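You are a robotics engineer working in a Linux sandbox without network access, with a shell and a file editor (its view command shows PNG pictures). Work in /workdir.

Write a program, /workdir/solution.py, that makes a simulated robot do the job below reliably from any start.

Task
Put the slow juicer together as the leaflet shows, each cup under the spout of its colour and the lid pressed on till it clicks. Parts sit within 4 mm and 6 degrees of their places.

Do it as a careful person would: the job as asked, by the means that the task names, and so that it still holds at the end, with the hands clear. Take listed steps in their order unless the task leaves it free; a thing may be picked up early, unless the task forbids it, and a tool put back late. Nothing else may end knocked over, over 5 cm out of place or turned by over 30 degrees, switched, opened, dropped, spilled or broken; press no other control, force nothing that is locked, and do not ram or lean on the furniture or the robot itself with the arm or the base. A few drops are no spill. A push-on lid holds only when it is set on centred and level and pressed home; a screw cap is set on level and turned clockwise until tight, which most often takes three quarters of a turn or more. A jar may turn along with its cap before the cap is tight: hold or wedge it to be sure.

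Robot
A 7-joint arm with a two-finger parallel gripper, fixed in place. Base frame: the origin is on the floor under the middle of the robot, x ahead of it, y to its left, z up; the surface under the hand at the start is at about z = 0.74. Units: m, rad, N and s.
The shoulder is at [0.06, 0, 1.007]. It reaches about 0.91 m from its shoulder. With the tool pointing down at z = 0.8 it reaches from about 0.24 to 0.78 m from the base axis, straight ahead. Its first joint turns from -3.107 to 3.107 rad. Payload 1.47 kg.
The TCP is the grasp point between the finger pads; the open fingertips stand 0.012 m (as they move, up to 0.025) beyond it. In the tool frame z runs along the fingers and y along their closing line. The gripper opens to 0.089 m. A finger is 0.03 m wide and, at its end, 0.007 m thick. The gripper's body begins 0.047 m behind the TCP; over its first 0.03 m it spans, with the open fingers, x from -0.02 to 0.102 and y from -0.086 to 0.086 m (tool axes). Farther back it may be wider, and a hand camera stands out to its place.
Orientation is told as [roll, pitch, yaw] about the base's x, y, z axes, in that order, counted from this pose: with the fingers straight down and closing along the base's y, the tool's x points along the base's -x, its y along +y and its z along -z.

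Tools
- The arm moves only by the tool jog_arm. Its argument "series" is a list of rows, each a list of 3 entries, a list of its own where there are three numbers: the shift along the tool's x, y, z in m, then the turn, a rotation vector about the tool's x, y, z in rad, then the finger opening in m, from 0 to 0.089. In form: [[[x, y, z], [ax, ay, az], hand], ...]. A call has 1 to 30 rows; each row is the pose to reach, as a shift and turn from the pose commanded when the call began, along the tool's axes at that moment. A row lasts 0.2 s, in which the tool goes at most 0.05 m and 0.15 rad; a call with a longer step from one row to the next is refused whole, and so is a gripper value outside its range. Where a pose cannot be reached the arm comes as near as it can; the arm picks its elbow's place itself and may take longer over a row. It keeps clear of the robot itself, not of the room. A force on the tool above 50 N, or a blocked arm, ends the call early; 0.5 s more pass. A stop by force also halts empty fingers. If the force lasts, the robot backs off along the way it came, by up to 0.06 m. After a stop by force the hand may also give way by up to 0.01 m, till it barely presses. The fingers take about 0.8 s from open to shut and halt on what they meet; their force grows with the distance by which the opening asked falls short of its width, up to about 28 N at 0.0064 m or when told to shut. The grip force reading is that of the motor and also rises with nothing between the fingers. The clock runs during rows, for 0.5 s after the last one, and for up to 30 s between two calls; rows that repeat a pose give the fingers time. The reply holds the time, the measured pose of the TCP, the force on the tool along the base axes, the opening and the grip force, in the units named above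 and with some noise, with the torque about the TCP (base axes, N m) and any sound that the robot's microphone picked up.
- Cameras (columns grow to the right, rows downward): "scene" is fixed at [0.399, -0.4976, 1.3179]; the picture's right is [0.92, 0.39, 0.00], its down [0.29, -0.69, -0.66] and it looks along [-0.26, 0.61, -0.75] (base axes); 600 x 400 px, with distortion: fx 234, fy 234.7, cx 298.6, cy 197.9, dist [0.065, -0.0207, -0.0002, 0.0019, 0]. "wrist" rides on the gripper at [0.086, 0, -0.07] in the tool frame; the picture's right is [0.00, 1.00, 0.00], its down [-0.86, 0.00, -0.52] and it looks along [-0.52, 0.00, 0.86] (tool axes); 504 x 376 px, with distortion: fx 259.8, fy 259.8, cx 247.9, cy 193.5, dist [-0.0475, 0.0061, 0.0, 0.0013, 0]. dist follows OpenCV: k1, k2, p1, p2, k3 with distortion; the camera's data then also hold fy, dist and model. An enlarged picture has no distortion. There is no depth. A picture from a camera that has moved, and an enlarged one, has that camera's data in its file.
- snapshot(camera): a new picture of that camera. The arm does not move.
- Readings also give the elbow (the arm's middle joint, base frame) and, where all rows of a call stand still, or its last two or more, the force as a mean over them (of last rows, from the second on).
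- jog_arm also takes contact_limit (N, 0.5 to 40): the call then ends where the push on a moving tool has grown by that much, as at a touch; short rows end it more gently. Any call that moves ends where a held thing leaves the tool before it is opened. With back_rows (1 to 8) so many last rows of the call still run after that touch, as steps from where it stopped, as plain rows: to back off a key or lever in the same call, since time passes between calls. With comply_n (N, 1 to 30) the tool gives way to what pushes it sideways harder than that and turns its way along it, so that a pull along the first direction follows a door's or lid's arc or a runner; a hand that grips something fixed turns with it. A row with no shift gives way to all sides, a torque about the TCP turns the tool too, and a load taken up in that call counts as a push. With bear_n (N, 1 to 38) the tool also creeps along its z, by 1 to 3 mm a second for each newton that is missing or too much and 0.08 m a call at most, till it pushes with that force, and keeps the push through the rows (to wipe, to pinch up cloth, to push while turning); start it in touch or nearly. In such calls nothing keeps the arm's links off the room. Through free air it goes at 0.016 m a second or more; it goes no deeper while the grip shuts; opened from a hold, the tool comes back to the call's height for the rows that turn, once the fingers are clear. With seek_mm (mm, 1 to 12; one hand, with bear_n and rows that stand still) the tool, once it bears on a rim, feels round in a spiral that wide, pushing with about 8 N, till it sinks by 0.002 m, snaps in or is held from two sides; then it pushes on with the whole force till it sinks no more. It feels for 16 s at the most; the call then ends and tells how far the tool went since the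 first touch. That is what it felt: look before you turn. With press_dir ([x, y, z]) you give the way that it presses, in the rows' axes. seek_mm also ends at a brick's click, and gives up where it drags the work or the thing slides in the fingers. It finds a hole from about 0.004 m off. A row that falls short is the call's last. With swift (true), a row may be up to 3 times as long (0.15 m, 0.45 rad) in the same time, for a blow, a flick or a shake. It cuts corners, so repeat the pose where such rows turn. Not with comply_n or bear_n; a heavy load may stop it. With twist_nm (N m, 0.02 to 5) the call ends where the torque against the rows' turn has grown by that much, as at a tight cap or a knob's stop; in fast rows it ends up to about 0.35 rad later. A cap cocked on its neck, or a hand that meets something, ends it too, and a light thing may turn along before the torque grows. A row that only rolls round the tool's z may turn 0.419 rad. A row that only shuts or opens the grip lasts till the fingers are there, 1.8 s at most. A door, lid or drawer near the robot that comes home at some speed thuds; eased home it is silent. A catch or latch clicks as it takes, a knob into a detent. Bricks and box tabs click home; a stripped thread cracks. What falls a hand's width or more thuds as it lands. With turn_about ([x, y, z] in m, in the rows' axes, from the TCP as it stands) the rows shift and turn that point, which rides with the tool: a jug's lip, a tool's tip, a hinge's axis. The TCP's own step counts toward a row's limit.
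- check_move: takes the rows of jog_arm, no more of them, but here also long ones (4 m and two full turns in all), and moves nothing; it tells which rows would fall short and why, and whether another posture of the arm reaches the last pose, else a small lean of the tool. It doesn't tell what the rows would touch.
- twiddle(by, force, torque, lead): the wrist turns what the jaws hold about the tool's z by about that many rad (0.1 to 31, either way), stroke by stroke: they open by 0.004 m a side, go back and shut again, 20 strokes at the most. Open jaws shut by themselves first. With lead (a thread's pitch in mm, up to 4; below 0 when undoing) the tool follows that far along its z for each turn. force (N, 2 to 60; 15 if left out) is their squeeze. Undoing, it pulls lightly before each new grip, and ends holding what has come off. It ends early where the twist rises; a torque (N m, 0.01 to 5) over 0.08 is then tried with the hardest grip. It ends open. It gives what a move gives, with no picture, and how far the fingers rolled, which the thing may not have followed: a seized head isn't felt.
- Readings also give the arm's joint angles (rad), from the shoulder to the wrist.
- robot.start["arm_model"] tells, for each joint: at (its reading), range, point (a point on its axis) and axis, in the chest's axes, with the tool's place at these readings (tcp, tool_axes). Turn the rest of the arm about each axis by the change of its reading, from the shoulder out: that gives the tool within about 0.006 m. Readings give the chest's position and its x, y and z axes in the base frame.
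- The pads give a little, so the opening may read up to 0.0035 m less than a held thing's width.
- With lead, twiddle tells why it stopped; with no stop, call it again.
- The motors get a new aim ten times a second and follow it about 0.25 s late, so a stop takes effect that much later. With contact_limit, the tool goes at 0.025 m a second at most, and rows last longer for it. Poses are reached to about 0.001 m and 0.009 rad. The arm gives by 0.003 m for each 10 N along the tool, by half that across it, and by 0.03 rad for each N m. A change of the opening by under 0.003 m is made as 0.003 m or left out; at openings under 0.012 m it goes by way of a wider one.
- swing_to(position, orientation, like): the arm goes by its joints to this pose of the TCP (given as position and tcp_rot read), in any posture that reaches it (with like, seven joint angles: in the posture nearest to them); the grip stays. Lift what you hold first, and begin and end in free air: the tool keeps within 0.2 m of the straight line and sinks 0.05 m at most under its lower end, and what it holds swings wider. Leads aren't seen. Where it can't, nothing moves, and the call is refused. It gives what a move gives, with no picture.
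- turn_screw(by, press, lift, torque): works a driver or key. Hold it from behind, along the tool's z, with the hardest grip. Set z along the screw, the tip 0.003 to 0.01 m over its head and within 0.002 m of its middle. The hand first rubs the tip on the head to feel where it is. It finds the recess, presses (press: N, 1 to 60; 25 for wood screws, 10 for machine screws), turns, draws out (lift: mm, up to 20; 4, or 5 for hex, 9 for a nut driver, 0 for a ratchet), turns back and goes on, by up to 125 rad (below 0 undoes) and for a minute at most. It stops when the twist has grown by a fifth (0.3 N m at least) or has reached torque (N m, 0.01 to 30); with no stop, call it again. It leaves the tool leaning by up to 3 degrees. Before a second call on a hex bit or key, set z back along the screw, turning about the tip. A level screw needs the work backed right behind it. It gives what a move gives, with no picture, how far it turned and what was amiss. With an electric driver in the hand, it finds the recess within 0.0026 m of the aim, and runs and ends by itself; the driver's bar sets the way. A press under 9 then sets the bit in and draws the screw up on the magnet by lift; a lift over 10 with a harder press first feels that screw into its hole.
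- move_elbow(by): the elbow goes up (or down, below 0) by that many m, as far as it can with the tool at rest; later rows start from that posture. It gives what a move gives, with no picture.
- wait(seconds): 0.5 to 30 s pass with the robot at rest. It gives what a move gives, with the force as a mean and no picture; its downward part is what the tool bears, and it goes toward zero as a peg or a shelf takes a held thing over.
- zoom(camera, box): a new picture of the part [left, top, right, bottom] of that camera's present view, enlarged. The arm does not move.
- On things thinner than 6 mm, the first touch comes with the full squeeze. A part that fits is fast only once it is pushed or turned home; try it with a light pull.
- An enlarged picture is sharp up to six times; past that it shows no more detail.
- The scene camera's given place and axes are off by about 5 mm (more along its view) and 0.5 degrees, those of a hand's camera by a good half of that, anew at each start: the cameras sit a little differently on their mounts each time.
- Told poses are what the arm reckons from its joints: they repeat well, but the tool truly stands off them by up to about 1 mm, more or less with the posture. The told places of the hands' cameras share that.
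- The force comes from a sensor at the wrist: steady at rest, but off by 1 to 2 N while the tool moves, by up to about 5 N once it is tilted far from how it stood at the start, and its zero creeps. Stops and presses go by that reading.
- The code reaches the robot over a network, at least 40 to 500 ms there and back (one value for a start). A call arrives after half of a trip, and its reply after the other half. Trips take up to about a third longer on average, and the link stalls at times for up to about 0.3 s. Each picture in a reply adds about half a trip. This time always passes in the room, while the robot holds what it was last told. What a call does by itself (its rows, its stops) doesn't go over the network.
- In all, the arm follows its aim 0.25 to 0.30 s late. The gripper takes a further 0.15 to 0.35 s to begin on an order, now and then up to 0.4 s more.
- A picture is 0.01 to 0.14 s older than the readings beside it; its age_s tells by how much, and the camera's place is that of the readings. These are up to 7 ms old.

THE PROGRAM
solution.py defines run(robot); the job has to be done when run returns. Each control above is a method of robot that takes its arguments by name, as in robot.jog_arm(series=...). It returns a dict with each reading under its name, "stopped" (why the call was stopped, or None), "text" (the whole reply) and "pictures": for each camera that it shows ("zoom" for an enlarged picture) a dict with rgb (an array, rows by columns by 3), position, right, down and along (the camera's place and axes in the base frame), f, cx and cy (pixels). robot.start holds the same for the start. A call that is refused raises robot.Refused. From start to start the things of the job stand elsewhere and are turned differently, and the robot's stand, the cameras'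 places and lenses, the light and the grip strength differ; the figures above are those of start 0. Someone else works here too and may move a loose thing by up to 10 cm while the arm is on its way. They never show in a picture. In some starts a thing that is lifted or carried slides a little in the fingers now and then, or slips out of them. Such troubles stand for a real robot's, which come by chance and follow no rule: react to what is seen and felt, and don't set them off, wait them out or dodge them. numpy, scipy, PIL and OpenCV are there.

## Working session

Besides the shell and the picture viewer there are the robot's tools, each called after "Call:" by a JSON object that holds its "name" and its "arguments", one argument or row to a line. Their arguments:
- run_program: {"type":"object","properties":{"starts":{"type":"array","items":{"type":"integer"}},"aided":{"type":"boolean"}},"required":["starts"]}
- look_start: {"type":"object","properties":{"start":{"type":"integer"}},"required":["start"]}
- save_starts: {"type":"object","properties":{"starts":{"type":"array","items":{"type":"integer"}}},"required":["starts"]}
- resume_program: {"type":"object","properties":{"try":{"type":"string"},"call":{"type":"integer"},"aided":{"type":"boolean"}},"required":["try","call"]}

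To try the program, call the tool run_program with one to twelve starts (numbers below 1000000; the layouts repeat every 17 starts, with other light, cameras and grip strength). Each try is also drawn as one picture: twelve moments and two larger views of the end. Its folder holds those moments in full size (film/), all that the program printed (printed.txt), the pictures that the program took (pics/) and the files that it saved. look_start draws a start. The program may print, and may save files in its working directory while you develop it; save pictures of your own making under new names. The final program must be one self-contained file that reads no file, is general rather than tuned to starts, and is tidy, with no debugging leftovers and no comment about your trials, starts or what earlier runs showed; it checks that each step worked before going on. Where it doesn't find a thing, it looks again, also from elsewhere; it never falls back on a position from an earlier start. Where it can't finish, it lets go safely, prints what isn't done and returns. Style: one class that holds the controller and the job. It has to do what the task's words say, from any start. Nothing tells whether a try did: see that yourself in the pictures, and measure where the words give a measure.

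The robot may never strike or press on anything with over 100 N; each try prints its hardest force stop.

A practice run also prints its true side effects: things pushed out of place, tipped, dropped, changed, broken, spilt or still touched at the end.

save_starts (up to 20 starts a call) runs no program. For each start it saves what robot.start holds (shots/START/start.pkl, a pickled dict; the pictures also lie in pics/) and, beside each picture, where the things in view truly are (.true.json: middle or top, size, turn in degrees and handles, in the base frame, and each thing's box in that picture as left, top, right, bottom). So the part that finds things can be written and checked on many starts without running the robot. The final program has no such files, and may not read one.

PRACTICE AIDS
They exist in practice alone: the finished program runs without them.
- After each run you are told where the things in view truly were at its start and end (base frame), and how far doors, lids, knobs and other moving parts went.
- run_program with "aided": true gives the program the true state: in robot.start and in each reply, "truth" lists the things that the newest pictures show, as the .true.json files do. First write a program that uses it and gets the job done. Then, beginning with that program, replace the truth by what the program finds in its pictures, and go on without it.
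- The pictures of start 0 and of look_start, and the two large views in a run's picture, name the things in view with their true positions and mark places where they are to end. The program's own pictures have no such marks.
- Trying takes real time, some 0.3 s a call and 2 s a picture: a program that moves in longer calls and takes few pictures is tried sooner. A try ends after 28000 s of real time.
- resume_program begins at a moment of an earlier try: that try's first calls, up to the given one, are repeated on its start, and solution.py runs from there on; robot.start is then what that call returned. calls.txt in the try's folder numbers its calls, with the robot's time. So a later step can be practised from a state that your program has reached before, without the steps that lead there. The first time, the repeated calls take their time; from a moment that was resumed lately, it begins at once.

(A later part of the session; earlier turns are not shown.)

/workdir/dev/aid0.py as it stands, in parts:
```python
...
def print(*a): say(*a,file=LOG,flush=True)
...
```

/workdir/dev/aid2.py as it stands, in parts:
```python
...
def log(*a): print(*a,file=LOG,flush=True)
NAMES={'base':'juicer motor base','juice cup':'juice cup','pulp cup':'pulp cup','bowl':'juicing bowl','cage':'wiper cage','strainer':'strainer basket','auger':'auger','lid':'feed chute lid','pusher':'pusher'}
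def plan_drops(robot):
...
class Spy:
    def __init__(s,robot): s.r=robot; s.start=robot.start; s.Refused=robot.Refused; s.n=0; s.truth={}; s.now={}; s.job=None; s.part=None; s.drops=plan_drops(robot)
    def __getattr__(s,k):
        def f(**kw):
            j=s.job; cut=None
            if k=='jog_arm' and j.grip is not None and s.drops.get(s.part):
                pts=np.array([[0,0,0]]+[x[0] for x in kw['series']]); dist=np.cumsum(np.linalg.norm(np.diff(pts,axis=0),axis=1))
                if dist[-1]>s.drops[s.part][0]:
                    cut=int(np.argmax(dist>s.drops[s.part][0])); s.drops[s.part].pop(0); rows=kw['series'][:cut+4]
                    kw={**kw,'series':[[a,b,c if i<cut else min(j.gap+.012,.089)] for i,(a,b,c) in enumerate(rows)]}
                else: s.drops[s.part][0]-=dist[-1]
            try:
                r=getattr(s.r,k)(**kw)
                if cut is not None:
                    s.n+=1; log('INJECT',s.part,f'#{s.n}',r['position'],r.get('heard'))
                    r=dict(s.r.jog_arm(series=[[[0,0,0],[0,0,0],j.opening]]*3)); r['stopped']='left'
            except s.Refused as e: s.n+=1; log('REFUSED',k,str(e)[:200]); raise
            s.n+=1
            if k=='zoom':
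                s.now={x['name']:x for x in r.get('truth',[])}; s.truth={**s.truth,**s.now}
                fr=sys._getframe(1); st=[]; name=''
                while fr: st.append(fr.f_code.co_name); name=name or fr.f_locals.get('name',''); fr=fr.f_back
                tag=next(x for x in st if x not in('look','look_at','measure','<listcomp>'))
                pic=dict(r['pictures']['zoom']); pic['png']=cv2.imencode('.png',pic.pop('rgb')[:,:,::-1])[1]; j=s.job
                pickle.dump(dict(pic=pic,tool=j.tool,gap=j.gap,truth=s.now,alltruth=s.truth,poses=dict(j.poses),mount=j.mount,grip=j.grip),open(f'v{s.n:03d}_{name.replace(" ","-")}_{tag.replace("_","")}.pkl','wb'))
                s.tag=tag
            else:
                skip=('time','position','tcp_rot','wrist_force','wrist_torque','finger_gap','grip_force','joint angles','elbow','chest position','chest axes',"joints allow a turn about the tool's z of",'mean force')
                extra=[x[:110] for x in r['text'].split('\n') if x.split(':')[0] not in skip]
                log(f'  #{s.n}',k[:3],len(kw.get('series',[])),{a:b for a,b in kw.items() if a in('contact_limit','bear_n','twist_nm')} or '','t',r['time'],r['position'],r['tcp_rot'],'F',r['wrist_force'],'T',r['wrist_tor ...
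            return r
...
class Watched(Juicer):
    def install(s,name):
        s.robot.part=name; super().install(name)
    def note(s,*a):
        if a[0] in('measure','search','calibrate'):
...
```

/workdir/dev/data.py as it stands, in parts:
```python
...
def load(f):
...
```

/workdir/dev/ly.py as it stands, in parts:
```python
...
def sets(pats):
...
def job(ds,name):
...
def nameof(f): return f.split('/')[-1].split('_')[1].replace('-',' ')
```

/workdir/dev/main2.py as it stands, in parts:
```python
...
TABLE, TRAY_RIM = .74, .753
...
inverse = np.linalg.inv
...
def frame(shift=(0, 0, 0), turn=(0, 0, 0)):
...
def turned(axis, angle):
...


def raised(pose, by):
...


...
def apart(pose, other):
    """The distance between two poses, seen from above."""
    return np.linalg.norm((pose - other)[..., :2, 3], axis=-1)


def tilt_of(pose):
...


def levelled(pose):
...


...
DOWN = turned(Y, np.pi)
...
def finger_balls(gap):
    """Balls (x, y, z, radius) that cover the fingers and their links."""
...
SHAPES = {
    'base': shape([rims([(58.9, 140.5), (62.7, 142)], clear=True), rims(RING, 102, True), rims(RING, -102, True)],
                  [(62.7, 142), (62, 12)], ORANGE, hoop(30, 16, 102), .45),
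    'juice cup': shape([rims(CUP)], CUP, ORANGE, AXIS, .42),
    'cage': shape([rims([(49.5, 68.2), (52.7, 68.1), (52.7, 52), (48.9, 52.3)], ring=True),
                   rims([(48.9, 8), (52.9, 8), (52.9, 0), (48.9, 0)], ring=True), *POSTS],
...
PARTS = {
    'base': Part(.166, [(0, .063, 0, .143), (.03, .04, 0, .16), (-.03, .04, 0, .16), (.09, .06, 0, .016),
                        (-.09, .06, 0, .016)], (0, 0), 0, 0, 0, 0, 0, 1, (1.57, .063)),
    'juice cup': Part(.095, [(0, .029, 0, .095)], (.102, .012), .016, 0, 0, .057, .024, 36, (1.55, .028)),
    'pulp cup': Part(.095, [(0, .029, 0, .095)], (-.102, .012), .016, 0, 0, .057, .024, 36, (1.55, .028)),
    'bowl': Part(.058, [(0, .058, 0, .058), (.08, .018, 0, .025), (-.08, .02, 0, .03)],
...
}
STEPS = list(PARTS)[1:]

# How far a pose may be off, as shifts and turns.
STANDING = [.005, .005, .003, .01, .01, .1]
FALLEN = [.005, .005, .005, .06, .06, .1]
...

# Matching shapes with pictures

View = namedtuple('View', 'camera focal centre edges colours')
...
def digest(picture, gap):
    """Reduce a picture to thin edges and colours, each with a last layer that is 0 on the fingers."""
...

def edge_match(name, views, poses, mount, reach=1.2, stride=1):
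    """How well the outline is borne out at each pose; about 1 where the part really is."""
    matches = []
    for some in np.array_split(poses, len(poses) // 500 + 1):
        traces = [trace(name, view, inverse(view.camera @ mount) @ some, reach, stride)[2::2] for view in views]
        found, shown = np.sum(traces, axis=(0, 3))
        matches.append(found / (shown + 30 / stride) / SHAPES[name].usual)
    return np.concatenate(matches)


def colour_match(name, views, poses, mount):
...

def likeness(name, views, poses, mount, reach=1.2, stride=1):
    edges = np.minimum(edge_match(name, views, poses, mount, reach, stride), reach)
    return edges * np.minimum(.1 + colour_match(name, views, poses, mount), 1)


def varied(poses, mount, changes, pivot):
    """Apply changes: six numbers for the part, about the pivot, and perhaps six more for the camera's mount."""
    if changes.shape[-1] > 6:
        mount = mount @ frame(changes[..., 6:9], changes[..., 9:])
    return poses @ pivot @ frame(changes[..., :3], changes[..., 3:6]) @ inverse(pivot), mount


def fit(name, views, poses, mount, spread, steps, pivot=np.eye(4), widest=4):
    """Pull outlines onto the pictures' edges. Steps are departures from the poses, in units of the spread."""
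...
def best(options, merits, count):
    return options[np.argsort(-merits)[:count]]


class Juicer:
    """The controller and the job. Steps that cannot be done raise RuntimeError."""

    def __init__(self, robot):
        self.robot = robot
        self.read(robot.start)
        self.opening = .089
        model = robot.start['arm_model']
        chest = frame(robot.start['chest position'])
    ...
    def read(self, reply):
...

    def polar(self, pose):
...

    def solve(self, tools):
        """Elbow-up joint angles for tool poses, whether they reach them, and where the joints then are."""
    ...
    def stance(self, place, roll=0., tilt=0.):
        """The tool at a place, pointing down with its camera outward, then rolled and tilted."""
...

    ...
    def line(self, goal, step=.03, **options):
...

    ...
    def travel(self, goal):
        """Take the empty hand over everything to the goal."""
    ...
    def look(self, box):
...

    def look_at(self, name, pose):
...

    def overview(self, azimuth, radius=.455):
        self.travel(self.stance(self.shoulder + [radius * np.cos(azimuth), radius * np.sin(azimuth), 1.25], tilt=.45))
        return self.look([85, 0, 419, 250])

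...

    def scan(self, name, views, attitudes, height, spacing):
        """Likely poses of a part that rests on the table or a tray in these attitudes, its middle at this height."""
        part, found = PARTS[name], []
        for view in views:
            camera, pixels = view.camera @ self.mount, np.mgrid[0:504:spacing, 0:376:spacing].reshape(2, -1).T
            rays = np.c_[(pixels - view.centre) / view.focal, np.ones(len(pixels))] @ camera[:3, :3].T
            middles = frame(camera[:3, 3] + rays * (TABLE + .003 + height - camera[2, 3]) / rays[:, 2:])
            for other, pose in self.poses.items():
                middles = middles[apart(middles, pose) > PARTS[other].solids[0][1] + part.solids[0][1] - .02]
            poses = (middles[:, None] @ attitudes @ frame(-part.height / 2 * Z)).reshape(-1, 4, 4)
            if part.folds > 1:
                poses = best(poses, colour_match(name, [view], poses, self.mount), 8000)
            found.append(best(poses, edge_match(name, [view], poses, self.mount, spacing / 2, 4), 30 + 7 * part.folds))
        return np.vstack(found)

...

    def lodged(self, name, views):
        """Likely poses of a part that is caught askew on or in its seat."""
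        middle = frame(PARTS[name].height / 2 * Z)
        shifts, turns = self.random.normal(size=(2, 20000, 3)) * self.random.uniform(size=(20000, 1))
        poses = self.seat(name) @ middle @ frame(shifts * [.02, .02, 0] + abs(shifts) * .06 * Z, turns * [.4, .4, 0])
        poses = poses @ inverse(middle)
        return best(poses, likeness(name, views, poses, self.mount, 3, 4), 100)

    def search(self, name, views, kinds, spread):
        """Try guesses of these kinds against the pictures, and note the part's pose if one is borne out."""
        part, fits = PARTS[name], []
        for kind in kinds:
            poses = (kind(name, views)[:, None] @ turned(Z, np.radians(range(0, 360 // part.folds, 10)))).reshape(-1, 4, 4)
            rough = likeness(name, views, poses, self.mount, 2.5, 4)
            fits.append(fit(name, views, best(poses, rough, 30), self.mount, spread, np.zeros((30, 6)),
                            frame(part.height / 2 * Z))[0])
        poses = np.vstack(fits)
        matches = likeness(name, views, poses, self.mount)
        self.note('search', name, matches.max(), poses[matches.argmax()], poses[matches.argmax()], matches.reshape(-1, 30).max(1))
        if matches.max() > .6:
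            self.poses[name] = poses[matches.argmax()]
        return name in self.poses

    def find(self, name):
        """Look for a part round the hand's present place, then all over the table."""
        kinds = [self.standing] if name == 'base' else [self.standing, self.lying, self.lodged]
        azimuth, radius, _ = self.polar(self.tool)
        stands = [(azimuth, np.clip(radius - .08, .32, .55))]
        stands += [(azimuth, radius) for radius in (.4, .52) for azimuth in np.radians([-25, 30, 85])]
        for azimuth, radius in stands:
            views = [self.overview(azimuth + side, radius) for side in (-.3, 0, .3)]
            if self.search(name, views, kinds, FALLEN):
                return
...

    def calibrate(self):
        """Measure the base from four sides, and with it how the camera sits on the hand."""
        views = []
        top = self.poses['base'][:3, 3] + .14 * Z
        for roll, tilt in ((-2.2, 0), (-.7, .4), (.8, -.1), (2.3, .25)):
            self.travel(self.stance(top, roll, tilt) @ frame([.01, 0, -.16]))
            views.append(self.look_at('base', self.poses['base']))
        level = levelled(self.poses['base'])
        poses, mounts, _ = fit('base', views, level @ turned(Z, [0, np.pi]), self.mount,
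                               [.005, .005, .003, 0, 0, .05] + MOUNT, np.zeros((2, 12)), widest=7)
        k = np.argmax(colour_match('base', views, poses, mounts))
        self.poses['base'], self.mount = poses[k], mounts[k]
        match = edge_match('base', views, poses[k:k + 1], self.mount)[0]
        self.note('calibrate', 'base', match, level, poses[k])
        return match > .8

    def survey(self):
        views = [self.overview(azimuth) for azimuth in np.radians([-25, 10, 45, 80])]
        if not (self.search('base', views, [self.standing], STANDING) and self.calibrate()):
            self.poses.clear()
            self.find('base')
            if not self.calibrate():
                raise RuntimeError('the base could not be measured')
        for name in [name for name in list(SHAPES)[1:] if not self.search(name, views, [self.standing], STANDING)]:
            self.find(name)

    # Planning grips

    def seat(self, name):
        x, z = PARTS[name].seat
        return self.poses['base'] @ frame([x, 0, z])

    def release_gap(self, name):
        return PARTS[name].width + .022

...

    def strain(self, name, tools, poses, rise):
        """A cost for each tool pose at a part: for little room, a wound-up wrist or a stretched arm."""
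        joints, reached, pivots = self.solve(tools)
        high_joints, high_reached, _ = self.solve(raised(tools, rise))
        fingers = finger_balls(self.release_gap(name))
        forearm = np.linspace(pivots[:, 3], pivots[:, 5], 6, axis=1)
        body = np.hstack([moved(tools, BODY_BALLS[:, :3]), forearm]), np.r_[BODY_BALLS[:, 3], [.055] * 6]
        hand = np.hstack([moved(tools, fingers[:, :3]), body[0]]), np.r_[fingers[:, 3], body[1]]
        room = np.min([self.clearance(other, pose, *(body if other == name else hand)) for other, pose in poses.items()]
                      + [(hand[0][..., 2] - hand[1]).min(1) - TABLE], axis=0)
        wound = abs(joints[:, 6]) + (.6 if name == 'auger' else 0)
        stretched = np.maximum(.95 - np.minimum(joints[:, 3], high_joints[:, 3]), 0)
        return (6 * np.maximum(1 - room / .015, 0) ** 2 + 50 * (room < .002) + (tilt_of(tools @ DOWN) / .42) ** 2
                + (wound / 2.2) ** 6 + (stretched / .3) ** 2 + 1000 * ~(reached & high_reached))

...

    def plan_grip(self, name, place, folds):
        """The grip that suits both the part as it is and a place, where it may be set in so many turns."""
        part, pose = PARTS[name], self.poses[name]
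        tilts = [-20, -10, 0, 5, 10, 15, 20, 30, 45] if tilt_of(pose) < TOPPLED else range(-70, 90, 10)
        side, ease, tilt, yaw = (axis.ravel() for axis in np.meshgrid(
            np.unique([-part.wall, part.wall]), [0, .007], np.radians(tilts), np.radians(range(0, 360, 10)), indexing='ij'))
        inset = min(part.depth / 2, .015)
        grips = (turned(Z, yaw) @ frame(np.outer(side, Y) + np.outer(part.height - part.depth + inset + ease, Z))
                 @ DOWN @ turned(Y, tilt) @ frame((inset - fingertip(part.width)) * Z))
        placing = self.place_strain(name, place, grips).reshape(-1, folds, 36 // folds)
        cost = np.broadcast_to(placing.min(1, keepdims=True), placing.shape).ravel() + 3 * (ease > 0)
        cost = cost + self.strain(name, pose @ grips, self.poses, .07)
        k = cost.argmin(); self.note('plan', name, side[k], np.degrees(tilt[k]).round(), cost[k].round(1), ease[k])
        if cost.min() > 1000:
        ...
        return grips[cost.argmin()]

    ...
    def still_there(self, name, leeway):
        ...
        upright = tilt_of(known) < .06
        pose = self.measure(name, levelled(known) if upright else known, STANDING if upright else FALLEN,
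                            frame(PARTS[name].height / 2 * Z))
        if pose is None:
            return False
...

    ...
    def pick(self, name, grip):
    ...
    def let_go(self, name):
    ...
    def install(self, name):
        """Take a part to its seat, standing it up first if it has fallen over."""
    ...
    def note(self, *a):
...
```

View /workdir/dev/a.png

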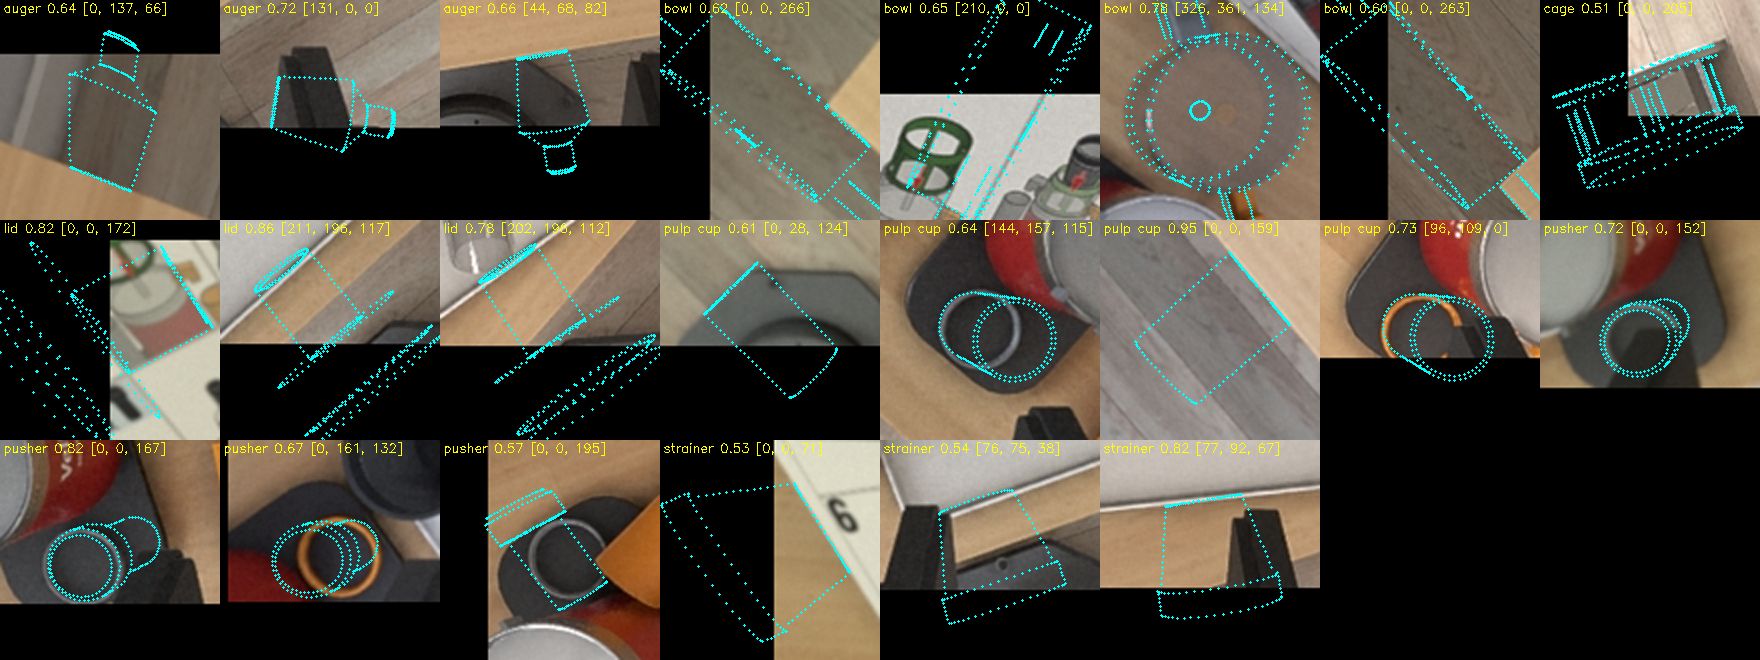

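```bash
cd /workdir && python - <<'EOF'
p='/workdir/dev/main2.py'; s=open(p).read()
def rep(a,b,n=1):
    global s
    assert s.count(a)==n,(a,s.count(a)); s=s.replace(a,b)
def between(a,b,new):
    global s
    i=s.index(a); j=s.index(b,i); s=s[:i]+new+s[j:]
rep("np.linalg.norm((pose - other)[..., :2, 3], axis=-1)","np.linalg.norm(pose[..., :2, 3] - other[..., :2, 3], axis=-1)")
rep("def edge_match(name, views, poses, mount, reach=1.2, stride=1):","def edge_match(name, views, poses, mount, reach=1.2, stride=1, doubt=30):")
rep("(shown + 30 / stride)","(shown + doubt / stride)")
between("def likeness(","def varied(",'''def likeness(name, views, poses, mount, reach=1.2, stride=1):
    """Outline and colour together; poses that show in several views count for more."""
    edges = np.minimum(edge_match(name, views, poses, mount, reach, stride, 120), reach)
    return edges * np.minimum(.1 + colour_match(name, views, poses, mount), 1)


''')
rep('''    return options[np.argsort(-merits)[:count]]
''','''    return options[np.argsort(-merits)[:count]]


def scattered(poses, merits, each):
    """The best poses in order of merit, at most so many from each place."""
    poses = best(poses, merits, 800)
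    return poses[np.tril(apart(poses[:, None], poses) < .04, -1).sum(1) < each]
''')
between("    def overview(","    def scan(",'''    def overviews(self, azimuths, radius, *aim):
        """Pictures from high above the table: wide ones, or enlarged ones if a part and its pose are given."""
        views = []
        for azimuth in azimuths:
            place = self.shoulder + [radius * np.cos(azimuth), radius * np.sin(azimuth), TABLE + .51]
            self.travel(self.stance(place, tilt=.45))
            views.append(self.look_at(*aim) if aim else self.look([85, 0, 419, 250]))
        return views

    def views_round(self, place, *aim):
        azimuth, radius, _ = self.polar(place)
        return self.overviews(azimuth + np.array([-.3, 0, .3]), np.clip(radius - .07, .32, .55), *aim)

    def measure(self, name, pose, spread, pivot=np.eye(4), views=None):
        """The exact pose of a part that should be near this one, or None if it is not there."""
        views = views or [self.look_at(name, pose)]
        steps = self.random.normal(size=(400, 6)) * np.linspace(0, 1.4, 400)[:, None]
        rough = edge_match(name, views, varied(pose, self.mount, steps * spread, pivot)[0], self.mount, 3, 3)
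        poses, _, steps = fit(name, views, pose, self.mount, spread, np.vstack([steps[0], best(steps, rough, 9)]), pivot)
        matches = edge_match(name, views, poses, self.mount)
        k = np.argmax(matches - .005 * (steps ** 2).sum(1))
        self.note('measure', name, matches[k], pose, poses[k], colour_match(name, views, poses, self.mount)[k])
        return poses[k] if matches[k] > .45 else None

''')
rep("frame(-part.height / 2 * Z)).reshape","inverse(middle_of(name))).reshape")
between("    def lodged(","    def calibrate(",'''    def lodged(self, name, views):
        """Likely poses of a part that is caught askew on or in its seat."""
        shifts, turns = self.random.normal(size=(2, 20000, 3)) * self.random.uniform(size=(20000, 1))
        changes = np.c_[shifts[:, :2] * .02, abs(shifts[:, 2]) * .06, turns * [.4, .4, 0]]
        poses = varied(self.seat(name), self.mount, changes, middle_of(name))[0]
        return best(poses, likeness(name, views, poses, self.mount, 3, 4), 100)

    def guess(self, name, views, kinds, spread, least):
        """The poses of these kinds that the pictures bear out at least so well, the best first."""
        turns = turned(Z, np.radians(range(0, 360 // PARTS[name].folds, 10)))
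        poses = (np.vstack([kind(name, views) for kind in kinds])[:, None] @ turns).reshape(-1, 4, 4)
        poses = scattered(poses, likeness(name, views, poses, self.mount, 2.5, 4), 12)[:40 * len(kinds)]
        poses = fit(name, views, poses, self.mount, spread, np.zeros((len(poses), 6)), middle_of(name))[0]
        matches = likeness(name, views, poses, self.mount)
        self.note('search', name, matches.max(), poses[matches.argmax()], poses[matches.argmax()])
        return scattered(poses[matches > least], matches[matches > least], 1)

    def find(self, name):
        """Look for a part round the hand, then all over the table, and confirm it in enlarged pictures."""
        kinds = [self.standing] if name == 'base' else [self.standing, self.lying, self.lodged]
        places = [frame(self.shoulder, azimuth * Z) @ frame(radius * X)
                  for radius in (.47, .6) for azimuth in np.radians([30, -20, 80])]
        for place in [self.tool, *places]:
            for pose in self.guess(name, self.views_round(place), kinds, FALLEN, .25)[:3]:
                views = self.views_round(pose, name, pose)
                pose = self.measure(name, pose, FALLEN, middle_of(name), views)
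                if pose is not None and colour_match(name, views, pose[None], self.mount) > .4:
                    self.poses[name] = pose
                    return
        raise RuntimeError(f'the {name} was not found')

''')
between("    def survey(","    # Planning grips",'''    def survey(self):
        views = self.overviews(np.radians([-25, 10, 45, 80]), .455)
        for name in SHAPES:
            for pose in self.guess(name, views, [self.standing], STANDING, .45)[:1]:
                self.poses[name] = pose
            if name == 'base' and not (self.poses and self.calibrate()):
                self.poses.clear()
                self.find(name)
                if not self.calibrate():
                    raise RuntimeError('the base could not be measured')
        for name in [name for name in SHAPES if name not in self.poses]:
            self.find(name)

''')
rep('''STEPS = list(PARTS)[1:]
''','''STEPS = list(PARTS)[1:]
''')
rep('''# Matching shapes with pictures
''','''def middle_of(name):
    return frame(PARTS[name].height / 2 * Z)


# Matching shapes with pictures
''')
rep("""        pose = self.measure(name, levelled(known) if upright else known, STANDING if upright else FALLEN,
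                            frame(PARTS[name].height / 2 * Z))
""","""        pose = self.measure(name, levelled(known) if upright else known, STANDING if upright else FALLEN, middle_of(name))
""")
between("    def strain(","        fingers = finger_balls(self.release_gap",'''    def strain(self, name, tools, poses):
        """A cost for each tool pose at a part: for little room, a leaning hand, a wound-up wrist or a stretched arm."""
        joints, reached, pivots = self.solve(tools)
''')
between("        stretched = np.maximum(.95","    def plan_grip(",'''        stretched = np.maximum(.95 - joints[:, 3], 0)
        return (6 * np.maximum(1 - room / .015, 0) ** 2 + 50 * (room < .002) + (tilt_of(tools @ DOWN) / .42) ** 2
                + (wound / 2.2) ** 6 + (stretched / .3) ** 2 + 1000 * (~reached | (room < -.008)))

    def place_strain(self, name, place, grips):
        poses = {other: pose for other, pose in self.poses.items() if other != name and apart(pose, place) > .02}
        rise = PARTS[name].entry + .025 - PARTS[name].seat[1]
        return np.maximum(*(self.strain(name, raised(place @ grips, by), poses) for by in (0, rise)))

''')
rep("        cost = cost + self.strain(name, pose @ grips, self.poses, .07)\n","""        cost = cost + np.maximum(*(self.strain(name, pose @ frame(back * Z) @ grips, self.poses)
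                                   for back in (0, part.depth + .015)))
""")
open(p,'w').write(s)

p='/workdir/dev/aid2.py'; s=open(p).read()
rep("not in('look','look_at','measure','<listcomp>')","not in('look','look_at','measure','<listcomp>','views_round')")
rep("s.tag=tag","s.tag=tag")
rep("                pic=dict(","                tag='confirm' if tag=='overviews' and 'look_at' in st else 'overview' if tag=='overviews' else tag\n                pic=dict(")
rep("        s.robot.part=name; super().install(name)\n","""        if name in s.robot.lay: s.lay_down(name)
        s.robot.part=name; super().install(name)
    def lay_down(j,name):
        g=j.robot.g
        for _ in range(3):
            if name not in j.poses: j.find(name)
            ok=j.pick(name,j.plan_grip(name,j.poses[name],36))
            if ok: break
        j.rise(.13,.015)
        az,r,z=j.polar(j.tool)
        goal=frame(turned(Z,az)[:3,0]*(.08 if r<.55 else 0))@j.tool
        place=frame(goal[:3,3]); axis=turned(Z,az+g.uniform(-1.5,1.5)-np.pi/2)[:3,0]
        j.line(place@turned(axis,1.25)@inverse(place)@goal,.02); j.line(raised(j.tool,-.13),.004,contact_limit=3)
        j.spots[name]=frame([*j.poses[name][:2,3],TABLE]); j.let_go(name); del j.poses[name]; log('LAID',name)
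""")
rep("s.drops=plan_drops(robot)","s.drops=plan_drops(robot); s.g=np.random.default_rng(1+int(robot.start['pictures']['wrist']['rgb'].sum())); s.lay=[n for n in STEPS if s.g.uniform()<LAY.get(n,0)]")
open(p,'w').write(s)
EOF
cat > dev/mk.sh <<'EOF'
#!/bin/bash
# mk.sh "DROP_P dict" "range" "LAY dict"
cd /workdir; ( cat dev/main2.py; echo "DROP_P=${1:-{'':0\}}"; echo "DROP_RANGE=${2:-(.05,.6)}"; echo "LAY=${3:-dict()}"; cat dev/aid2.py ) > solution.py; python -c "import solution as s; print(s.DROP_P, s.DROP_RANGE, s.LAY)"
EOF
cd dev; cat > t18.py <<'EOF'
from ly import *
import sys,collections
from multiprocessing import Pool
def one(fs):
    ds=[load(f) for f in fs]; name=nameof(fs[0]); t=ds[-1]['alltruth'][NAMES[name]]
    views=[digest(d['pic'],d['gap']) for d in ds]; j=job(ds,name); mid=middle_of(name)
    P=j.guess(name,views,[j.standing,j.lying,j.lodged],FALLEN,.25)
    e=np.linalg.norm((P@mid)[:,:3,3]-t['centre'],axis=1); q=likeness(name,views,P,j.mount) if len(P) else []
    return f"{fs[0][22:31]} {name:9s} {t['tilt']:3d} "+' '.join(f'{a:.2f}{"*" if b<.008 else ""}' for a,b in list(zip(q,e))[:5])
def sv(d):
    fs=sorted(glob.glob(d+'/v*_overview.pkl'))[:4]; ds=[load(f) for f in fs]; views=[digest(x['pic'],x['gap']) for x in ds]
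    last=load(sorted(glob.glob(d+'/v*_stillthere.pkl'))[0]); j=job(ds,'x'); j.poses={}; out={}
    for name in SHAPES:
        P=j.guess(name,views,[j.standing],STANDING,.1); q=likeness(name,views,P,j.mount); ok=apart(P,last['poses'][name])<.012
        out[name]=(q[ok].max() if ok.any() else 0, q[apart(P,last['poses'][name])>.04].max(initial=0))
        j.poses[name]=last['poses'][name]; j.mount=last['mount']
    return out
if __name__=='__main__':
    cv2.setNumThreads(1)
    S=[fs for fs in sets(['022','021_start103']) if nameof(fs[0]) and not ('021_start103' in fs[0] and int(fs[0].split('/')[-1][1:4])>200)]
    with Pool(2) as p:
        print('; '.join(sorted(p.map(one,S),key=lambda r:r[10:19])))
        R=p.map(sv,sorted(glob.glob('/workdir/runs/01[78]*')+glob.glob('/workdir/runs/022*')))
    for n in SHAPES: v=np.array([r[n] for r in R]); print(n,'true',np.sort(v[:,0])[:5].round(2),'false',np.sort(v[:,1])[-4:].round(2))
EOF
OMP_NUM_THREADS=1 OPENBLAS_NUM_THREADS=1 python t18.py
```

```text
t103/v163 auger      84 0.59* 0.32; t103/v172 auger      84 0.46 0.43* 0.29* 0.27; t103/v185 auger      84 0.60* 0.31 0.30 0.30 0.28; t103/v198 auger      84 0.60* 0.41 0.33; t111/v110 auger      84 0.45* 0.35 0.33 0.33; t112/v110 auger      84 0.39* 0.33 0.31 0.30 0.30; t113/v110 auger      92 0.26; t114/v104 auger       0 0.87* 0.44 0.32 0.32 0.28; t114/v127 auger       0 0.81* 0.36 0.34 0.31 0.29; t111/v201 bowl       10 0.56* 0.49 0.42 0.41 0.41; t112/v213 bowl      128 0.49 0.47 0.37 0.36 0.33; t113/v195 bowl        0 0.70 0.48 0.43 0.40 0.38; t114/v219 bowl        0 0.74* 0.42; t111/v133 cage       90 0.78* 0.56*; t112/v133 cage       90 0.80* 0.61*; t113/v133 cage       90 0.80* 0.66* 0.31; t114/v150 cage       10 0.76* 0.36; t111/v041 juice cup  89 0.77* 0.70* 0.29; t112/v041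 juice cup  89 0.79* 0.72*; t113/v041 juice cup 101 0.72* 0.64* 0.25; t114/v041 juice cup  78 0.80* 0.70* 0.38 0.27; t111/v178 lid         6 0.57* 0.56 0.51 0.39 0.39; t112/v190 lid         5 1.08* 0.73 0.64 0.55 0.53; t114/v196 lid       114 0.66 0.52* 0.47 0.46 0.43; t111/v064 pulp cup   80 0.59* 0.52* 0.43 0.41 0.40; t112/v064 pulp cup    0 0.59 0.57* 0.42 0.39 0.38; t113/v064 pulp cup   89 0.66* 0.64 0.54* 0.51 0.51; t114/v064 pulp cup   89 0.51 0.44 0.43 0.42 0.38; t111/v087 pusher     85 0.41 0.40 0.39 0.38* 0.28; t112/v087 pusher     85 0.55* 0.49 0.38 0.33* 0.32; t113/v087 pusher     75 0.63* 0.47 0.36* 0.29 0.25; t114/v087 pusher     85 0.57* 0.50 0.32 0.32 0.30; t111/v156 strainer   75 0.75* 0.31 0.26; t112/v164 strainer   75 0.72* 0.62 0.34 0.33 0.32; t113/v156 strainer   75 0.69*; t114/v174 strainer   93 0.57 0.40*multiprocessing.pool.RemoteTraceback: 
"""
Traceback (most recent call last):
  File "/workdir/dev/t18.py", line 14, in sv
    P=j.guess(name,views,[j.standing],STANDING,.1); q=likeness(name,views,P,j.mount); ok=apart(P,last['poses'][name])<.012
                                                                                                 ~~~~~~~~~~~~~^^^^^^
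KeyError: 'juice cup'
"""

The above exception was the direct cause of the following exception:

Traceback (most recent call last):
  File "/workdir/dev/t18.py", line 23, in <module>
    R=p.map(sv,sorted(glob.glob('/workdir/runs/01[78]*')+glob.glob('/workdir/runs/022*')))
KeyError: 'juice cup'
```

```bash
cd /workdir && python - <<'EOF'
p='/workdir/dev/main2.py'; s=open(p).read()
def rep(a,b,n=1):
    global s
    assert s.count(a)==n,(a,s.count(a)); s=s.replace(a,b)
def between(a,b,new):
    global s
    i=s.index(a); j=s.index(b,i); s=s[:i]+new+s[j:]
between("def scattered(","class Juicer",'''def scattered(name, poses, merits, each):
    """The best poses in order of merit, at most so many from each place."""
    poses = best(poses, merits, 800)
    middles = poses @ middle_of(name)
    return poses[np.tril(apart(middles[:, None], middles) < .04, -1).sum(1) < each]


''')
rep("scattered(poses, likeness(name, views, poses, self.mount, 2.5, 4), 12)","scattered(name, poses, likeness(name, views, poses, self.mount, 2.5, 4), 12)")
rep("scattered(poses[matches > least]","scattered(name, poses[matches > least]")
between("    def find(","    def calibrate(",'''    def confirm(self, name, pose):
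        """Test a guess, either end up, against enlarged pictures, and note the part's pose if it is there."""
        views, middle = self.views_round(pose, name, pose), middle_of(name)
        starts = pose @ middle @ turned(X, [0, np.pi]) @ inverse(middle)
        poses = [self.measure(name, start, FALLEN, middle, views) for start in starts]
        poses = np.array([pose for pose in poses if pose is not None])
        if len(poses):
            matches = likeness(name, views, poses, self.mount)
            if matches.max() > .35:
                self.poses[name] = poses[matches.argmax()]
        return name in self.poses

    def find(self, name):
        """Look for a part round the hand, then all over the table."""
        kinds = [self.standing] if name == 'base' else [self.standing, self.lying, self.lodged]
        places = [frame(self.shoulder, azimuth * Z) @ frame(radius * X)
                  for radius in (.47, .6) for azimuth in np.radians([30, -20, 80])]
        for place in [self.tool, *places]:
            if any(self.confirm(name, pose) for pose in self.guess(name, self.views_round(place), kinds, FALLEN, .25)[:4]):
                return
        raise RuntimeError(f'the {name} was not found')

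''')
open(p,'w').write(s)
p='/workdir/dev/t18.py'; s=open(p).read()
rep("j=job(ds,'x'); j.poses={}; out={}","j=job(ds,'x'); j.poses={}; out={}\n    t=last['alltruth']['juice cup']; last['poses'].setdefault('juice cup',frame([*t['centre'][:2],t['foot_top_z'][0]]))")
rep("        print('; '.join(sorted(p.map(one,S),key=lambda r:r[10:19])))\n","")
open(p,'w').write(s)
EOF
cd dev; OMP_NUM_THREADS=1 OPENBLAS_NUM_THREADS=1 python t18.py; ./mk.sh "{'':0}" "(.05,.6)" "{'juice cup':.5,'pulp cup':.5,'auger':.6,'pusher':.8,'strainer':.3,'cage':.2}"
```

```text
base true [0.58 0.6  0.61 0.65 0.69] false [0.43 0.47 0.48 0.54]
juice cup true [0.4  0.51 0.52 0.58 0.59] false [0.   0.11 0.11 0.12]
cage true [0.68 0.69 0.7  0.73 0.75] false [0. 0. 0. 0.]
strainer true [0.56 0.65 0.69 0.75 0.8 ] false [0.19 0.2  0.22 0.23]
lid true [0.78 0.8  0.81 0.93 0.95] false [0.48 0.51 0.54 0.55]
bowl true [0.78 0.82 0.83 0.84 0.87] false [0.27 0.27 0.29 0.29]
auger true [0.55 0.62 0.63 0.71 0.74] false [0.22 0.25 0.26 0.3 ]
pusher true [0.62 0.65 0.67 0.7  0.7 ] false [0.45 0.47 0.47 0.49]
pulp cup true [0.52 0.55 0.56 0.62 0.64] false [0.41 0.42 0.43 0.43]
{'': 0} (0.05, 0.6) {'juice cup': 0.5, 'pulp cup': 0.5, 'auger': 0.6, 'pusher': 0.8, 'strainer': 0.3, 'cage': 0.2}
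```

Call:
{"name": "run_program", "arguments": {
  "starts": [115,116,117,118],
  "aided": true
}}

```text
start 115: the program ran to its end; ended at 193 s after 106 calls; force stops 0; side effects: none; picture: runs/023_start115/film.png
truly, at the start (base frame, m): juicer motor base middle [0.42, 0.406, 0.823], turned 65.0 degrees; juice cup middle [0.476, 0.185, 0.792], turned -138.0 degrees; pulp cup middle [0.159, 0.499, 0.792], turned -52.0 degrees; juicing bowl middle [0.214, 0.618, 0.774], turned -52.0 degrees; wiper cage middle [0.064, 0.661, 0.779], turned -52.0 degrees; strainer basket middle [0.6, 0.289, 0.786], turned 6.0 degrees; auger middle [0.556, 0.14, 0.79], turned -43.0 degrees; pusher middle [0.619, 0.059, 0.789], turned -43.0 degrees; feed chute lid middle [0.688, 0.156, 0.807], turned -43.0 degrees; grey drying tray middle [0.156, 0.623, 0.746], turned -52.0 degrees
truly, at the end (base frame, m): juicer motor base middle [0.42, 0.406, 0.823], turned 65.0 degrees; juice cup middle [0.463, 0.498, 0.799], turned -103.0 degrees; pulp cup middle [0.206, 0.612, 0.8], turned -62.0 degrees; juicing bowl middle [0.214, 0.618, 0.774], turned -52.0 degrees; wiper cage middle [0.064, 0.661, 0.779], turned -52.0 degrees; strainer basket middle [0.6, 0.289, 0.786], turned 6.0 degrees; auger middle [0.556, 0.14, 0.79], turned -43.0 degrees; pusher middle [0.619, 0.059, 0.789], turned -43.0 degrees; feed chute lid middle [0.688, 0.156, 0.807], turned -43.0 degrees
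Stopped: the pulp cup is out of reach. Not done: pulp cup, bowl, cage, strainer, auger, lid, pusher

start 116: the program ran to its end; ended at 581 s after 305 calls; force stops 0; side effects: none; picture: runs/023_start116/film.png
truly, at the start (base frame, m): juicer motor base middle [0.328, 0.334, 0.823], turned 129.0 degrees; juice cup middle [0.465, 0.18, 0.792], turned -123.0 degrees; pulp cup middle [0.103, 0.489, 0.792], turned -90.0 degrees; juicing bowl middle [0.18, 0.587, 0.774], turned -47.0 degrees; wiper cage middle [0.026, 0.616, 0.779], turned -47.0 degrees; strainer basket middle [0.558, 0.237, 0.786], turned -43.0 degrees; auger middle [0.534, 0.103, 0.79], turned -43.0 degrees; pusher middle [0.597, 0.022, 0.789], turned -43.0 degrees; feed chute lid middle [0.666, 0.119, 0.807], turned -43.0 degrees; grey drying tray middle [0.121, 0.587, 0.746], turned -47.0 degrees
truly, at the end (base frame, m): juicer motor base middle [0.328, 0.334, 0.823], turned 129.0 degrees; juice cup middle [0.264, 0.414, 0.799], turned 5.0 degrees; pulp cup middle [0.392, 0.255, 0.799], turned -41.0 degrees; juicing bowl middle [0.328, 0.335, 0.904], turned 129.0 degrees; wiper cage middle [0.328, 0.334, 0.913], turned -111.0 degrees; strainer basket middle [0.328, 0.335, 0.92], turned -15.0 degrees; auger middle [0.328, 0.334, 0.928], turned 12.0 degrees; pusher middle [0.328, 0.334, 1.026], turned 5.0 degrees; feed chute lid middle [0.328, 0.335, 0.985], turned -5.0 degrees

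start 117: the program ran to its end; ended at 305 s after 165 calls; force stops 0; side effects: sj juice on the floor; picture: runs/023_start117/film.png
truly, at the start (base frame, m): juicer motor base middle [0.302, 0.523, 0.823], turned -120.0 degrees; juice cup middle [0.422, 0.317, 0.792], turned -56.0 degrees; pulp cup middle [0.105, 0.572, 0.792], turned -45.0 degrees; juicing bowl middle [0.146, 0.697, 0.774], turned -45.0 degrees; wiper cage middle [-0.008, 0.721, 0.779], turned -45.0 degrees; strainer basket middle [0.542, 0.361, 0.786], turned -142.0 degrees; auger middle [0.481, 0.243, 0.79], turned -56.0 degrees; pusher middle [0.5, 0.164, 0.789], turned -167.0 degrees; feed chute lid middle [0.613, 0.228, 0.807], turned -56.0 degrees; white drying tray middle [0.54, 0.266, 0.746], turned -56.0 degrees
truly, at the end (base frame, m): juicer motor base middle [0.302, 0.523, 0.823], turned -120.0 degrees; juice cup middle [0.245, 0.37, 0.028], turned 65.0 degrees; pulp cup middle [0.105, 0.572, 0.792], turned -45.0 degrees; juicing bowl middle [0.146, 0.697, 0.774], turned -45.0 degrees; wiper cage middle [-0.008, 0.721, 0.779], turned -45.0 degrees; strainer basket middle [0.542, 0.361, 0.786], turned -142.0 degrees; auger middle [0.481, 0.243, 0.79], turned -56.0 degrees; pusher middle [0.5, 0.164, 0.789], turned -167.0 degrees; feed chute lid middle [0.613, 0.228, 0.807], turned -56.0 degrees
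Stopped: the juice cup was not found. Not done: juice cup, pulp cup, bowl, cage, strainer, auger, lid, pusher

start 118: the program ran to its end; ended at 662 s after 358 calls; force stops 0; side effects: none; picture: runs/023_start118/film.png
truly, at the start (base frame, m): juicer motor base middle [0.698, 0.103, 0.823], turned -172.0 degrees; juice cup middle [0.621, -0.064, 0.792], turned -55.0 degrees; pulp cup middle [0.555, 0.249, 0.787], turned 29.0 degrees; juicing bowl middle [0.717, 0.389, 0.774], turned -90.0 degrees; wiper cage middle [0.625, 0.515, 0.779], turned -90.0 degrees; strainer basket middle [0.724, -0.086, 0.786], turned -93.0 degrees; auger middle [0.606, -0.155, 0.79], turned -93.0 degrees; pusher middle [0.585, -0.255, 0.789], turned -93.0 degrees; feed chute lid middle [0.704, -0.245, 0.807], turned -93.0 degrees
truly, at the end (base frame, m): juicer motor base middle [0.698, 0.103, 0.823], turned -172.0 degrees; juice cup middle [0.596, 0.089, 0.799], turned -17.0 degrees; pulp cup middle [0.799, 0.118, 0.799], turned 16.0 degrees; juicing bowl middle [0.698, 0.104, 0.904], turned -172.0 degrees; wiper cage middle [0.698, 0.105, 0.913], turned -171.0 degrees; strainer basket middle [0.699, 0.104, 0.92], turned -1.0 degrees; auger middle [0.699, 0.103, 0.928], turned -53.0 degrees; pusher middle [0.698, 0.104, 1.026], turned 144.0 degrees; feed chute lid middle [0.698, 0.104, 0.985], turned -55.0 degrees
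```

```bash
cd /workdir && cat > dev/ev2.py <<'EOF'
import sys,re,glob,numpy as np
# event view: python dev/ev2.py 023 [maxlines]
mx=int(sys.argv[2]) if len(sys.argv)>2 else 40
for d in sorted(glob.glob(f'/workdir/runs/{sys.argv[1]}*'),key=lambda x:int(re.findall(r'start(\d+)',x)[0])):
    L=open(d+'/log.txt').read().split('\n'); out=[]; hot=None; n=0; fmax=(0,0); seen={}
    v=lambda s:np.array(s.strip('[]').split(),float)
    for l in L:
        if l.startswith('  #'):
            n=int(l.split()[0][1:]); f=np.linalg.norm(eval(re.search(r' F (\[.*?\])',l)[1])); tail=l.split(' q ')[-1].split(']',1)[-1]
            pressing=' g 0.0 ' in l or re.search(r' g 0\.000\d ',l)
            if 'left the' in tail: out.append(f'SLIP#{n} z{eval(re.search(r"t [0-9.]+ (\[.*?\])",l)[1])}'); hot=True
            elif re.search('blocked|short|crack|above|not reach',tail): out.append(f'#{n}{tail[:90]}')
            elif f>8 and not pressing: out.append(f'F#{n}={f:.0f}')
            elif 'stopped' in tail and hot: out.append(f'stop#{n}')
            continue
        if l.startswith(('LAID','INJECT','REFUSED','ERR')): out.append(l[:70]); hot=True; continue
        if l.startswith('plan'):
            w=l.split(); nm=' '.join(w[1:-4]); 
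            if nm in seen or hot: out.append(f'plan {nm} {float(w[-3]):.0f}/{float(w[-2]):.0f}'); hot=True
            seen[nm]=1; continue
        if l.startswith('left') and 'auger' not in l and float(l.split()[-1])>3: out.append(l)
        if l.startswith('sunk') and not .6<float(l.split()[-1])<1.7: out.append(l)
        m=re.search(r'^(\w+) ([a-z ]+) #(\d+) q ([\d.]+) d (\[.*?\]) (\[.*?\])(?:.*err (\[.*?\]) ttilt (\d+))?.* tilt ([\d.]+)',l)
        if m:
            q=float(m[4]); dd=v(m[5]); rr=v(m[6]); e=v(m[7]) if m[7] else None
            bad=int(m[3])>26 and (q<.6 or m[1]=='check_grip' and (np.abs(dd).max()>7 or np.abs(rr[:2]).max()>3) or (e is not None and (np.hypot(*e[:2])>2.5 or abs(e[2])>4)))
            if bad or (hot and (m[1]!='check_grip' or float(m[9])>3)): out.append(f'{m[1][:5]}#{m[3]}'+('' if hot else ' '+m[2])+f' q{q} e{"-" if e is None else round(np.linalg.norm(e))} t{float(m[9]):.0f}/{m[8]}')
            if m[1]=='is_seated' and q>.6: hot=None
    print('==',d.split('/')[-1],n,open(d+'/printed.txt').read().strip()[:50],'|','; '.join(out[:mx]),'...' if len(out)>mx else '')
EOF
python dev/ev2.py 023 60
```

```text
== 023_start115 106 Stopped: the pulp cup is out of reach. Not done: p | LAID pulp cup; searc#74 q0.53 e416 t89/48; REFUSED swing_to it found no way there; nothing moved; #82 ["out of reach, approached as far as the arm can: row 2 (row 2: the arm would meet the ro; #83 ["out of reach, approached as far as the arm can: row 1 (row 1: the arm would meet the ro; confi#84 q0.46 e413 t91/48; confi#84 q0.35 e420 t96/48; confi#93 q0.32 e332 t22/48; confi#93 q0.4 e332 t159/48; REFUSED swing_to it found no way there; nothing moved; REFUSED swing_to it found no way there; nothing moved; confi#104 q0.5 e476 t90/48; confi#104 q0.46 e475 t95/48; plan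 pulp cup 70/1010 
== 023_start116 305  | LAID pulp cup; searc#74 q0.58 e396 t88/89; REFUSED swing_to it found no way there; nothing moved; confi#84 q0.29 e400 t88/89; confi#84 q0.36 e401 t92/89; confi#93 q0.94 e1 t89/89; confi#93 q0.72 e3 t92/89; plan pulp cup -40/9; still#96 q0.91 e1 t89/89; still#99 q0.86 e1 t89/89; check#103 q0.9 e1 t76/76; stop#107; plan pulp cup -10/1; still#114 q1.16 e1 t0/0; still#117 q1.0 e1 t0/0; is_se#136 q1.23 e1 t0/0 
== 023_start117 165 Stopped: the juice cup was not found. Not done: ju | SLIP#36 z[0.3083, 0.4047, 1.0212]; searc#48 q0.82 e4 t90/89; confi#57 q1.16 e4 t90/89; confi#57 q0.79 e4 t93/89; plan juice cup 80/73; still#60 q1.21 e1 t89/89; still#63 q1.14 e1 t89/89; check#67 q1.27 e1 t9/9; stop#72; plan juice cup -20/3; still#79 q1.25 e2 t0/0; still#82 q1.22 e2 t0/0; SLIP#88 z[0.3242, 0.3945, 1.0207]; searc#100 q0.25 e792 t99/89; searc#109 q0.31 e796 t28/89; confi#118 q0.36 e795 t29/89; confi#118 q0.4 e798 t156/89; searc#127 q0.15 e791 t85/89; searc#136 q0.21 e784 t98/89; searc#145 q0.14 e795 t87/89; searc#154 q0.11 e1104 t99/89; searc#163 q0.18 e777 t27/89 
== 023_start118 358  | check#92 bowl q0.94 e4 t1/0; LAID strainer; searc#146 q0.98 e3 t8/9; confi#155 q0.99 e2 t9/9; confi#155 q0.36 e12 t175/9; plan strainer 5/0; still#158 q1.21 e1 t9/9; still#161 q1.06 e1 t9/9; check#165 q0.88 e1 t8/8; is_se#180 q1.26 e1 t0/0; SLIP#192 z[0.6553, -0.061, 1.0603]; searc#204 q0.87 e3 t2/0; confi#213 q1.16 e2 t1/0; confi#213 q0.5 e5 t175/0; plan auger 5/0; still#216 q1.36 e1 t0/0; still#219 q1.11 e1 t0/0; stop#234; is_se#239 q1.26 e1 t0/0; LAID pusher; searc#301 q0.66 e4 t85/85; confi#310 q0.8 e2 t85/85; confi#310 q0.44 e4 t96/85; plan pusher -60/7; still#313 q1.02 e2 t86/85; still#316 q1.15 e2 t85/85; check#320 q1.07 e2 t86/85; check#324 q1.07 e5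 t1/1; stop#326; plan pusher 15/1; still#333 q1.48 e1 t0/0; still#336 q1.29 e1 t0/0; is_se#355 q1.21 e0 t0/0 
```

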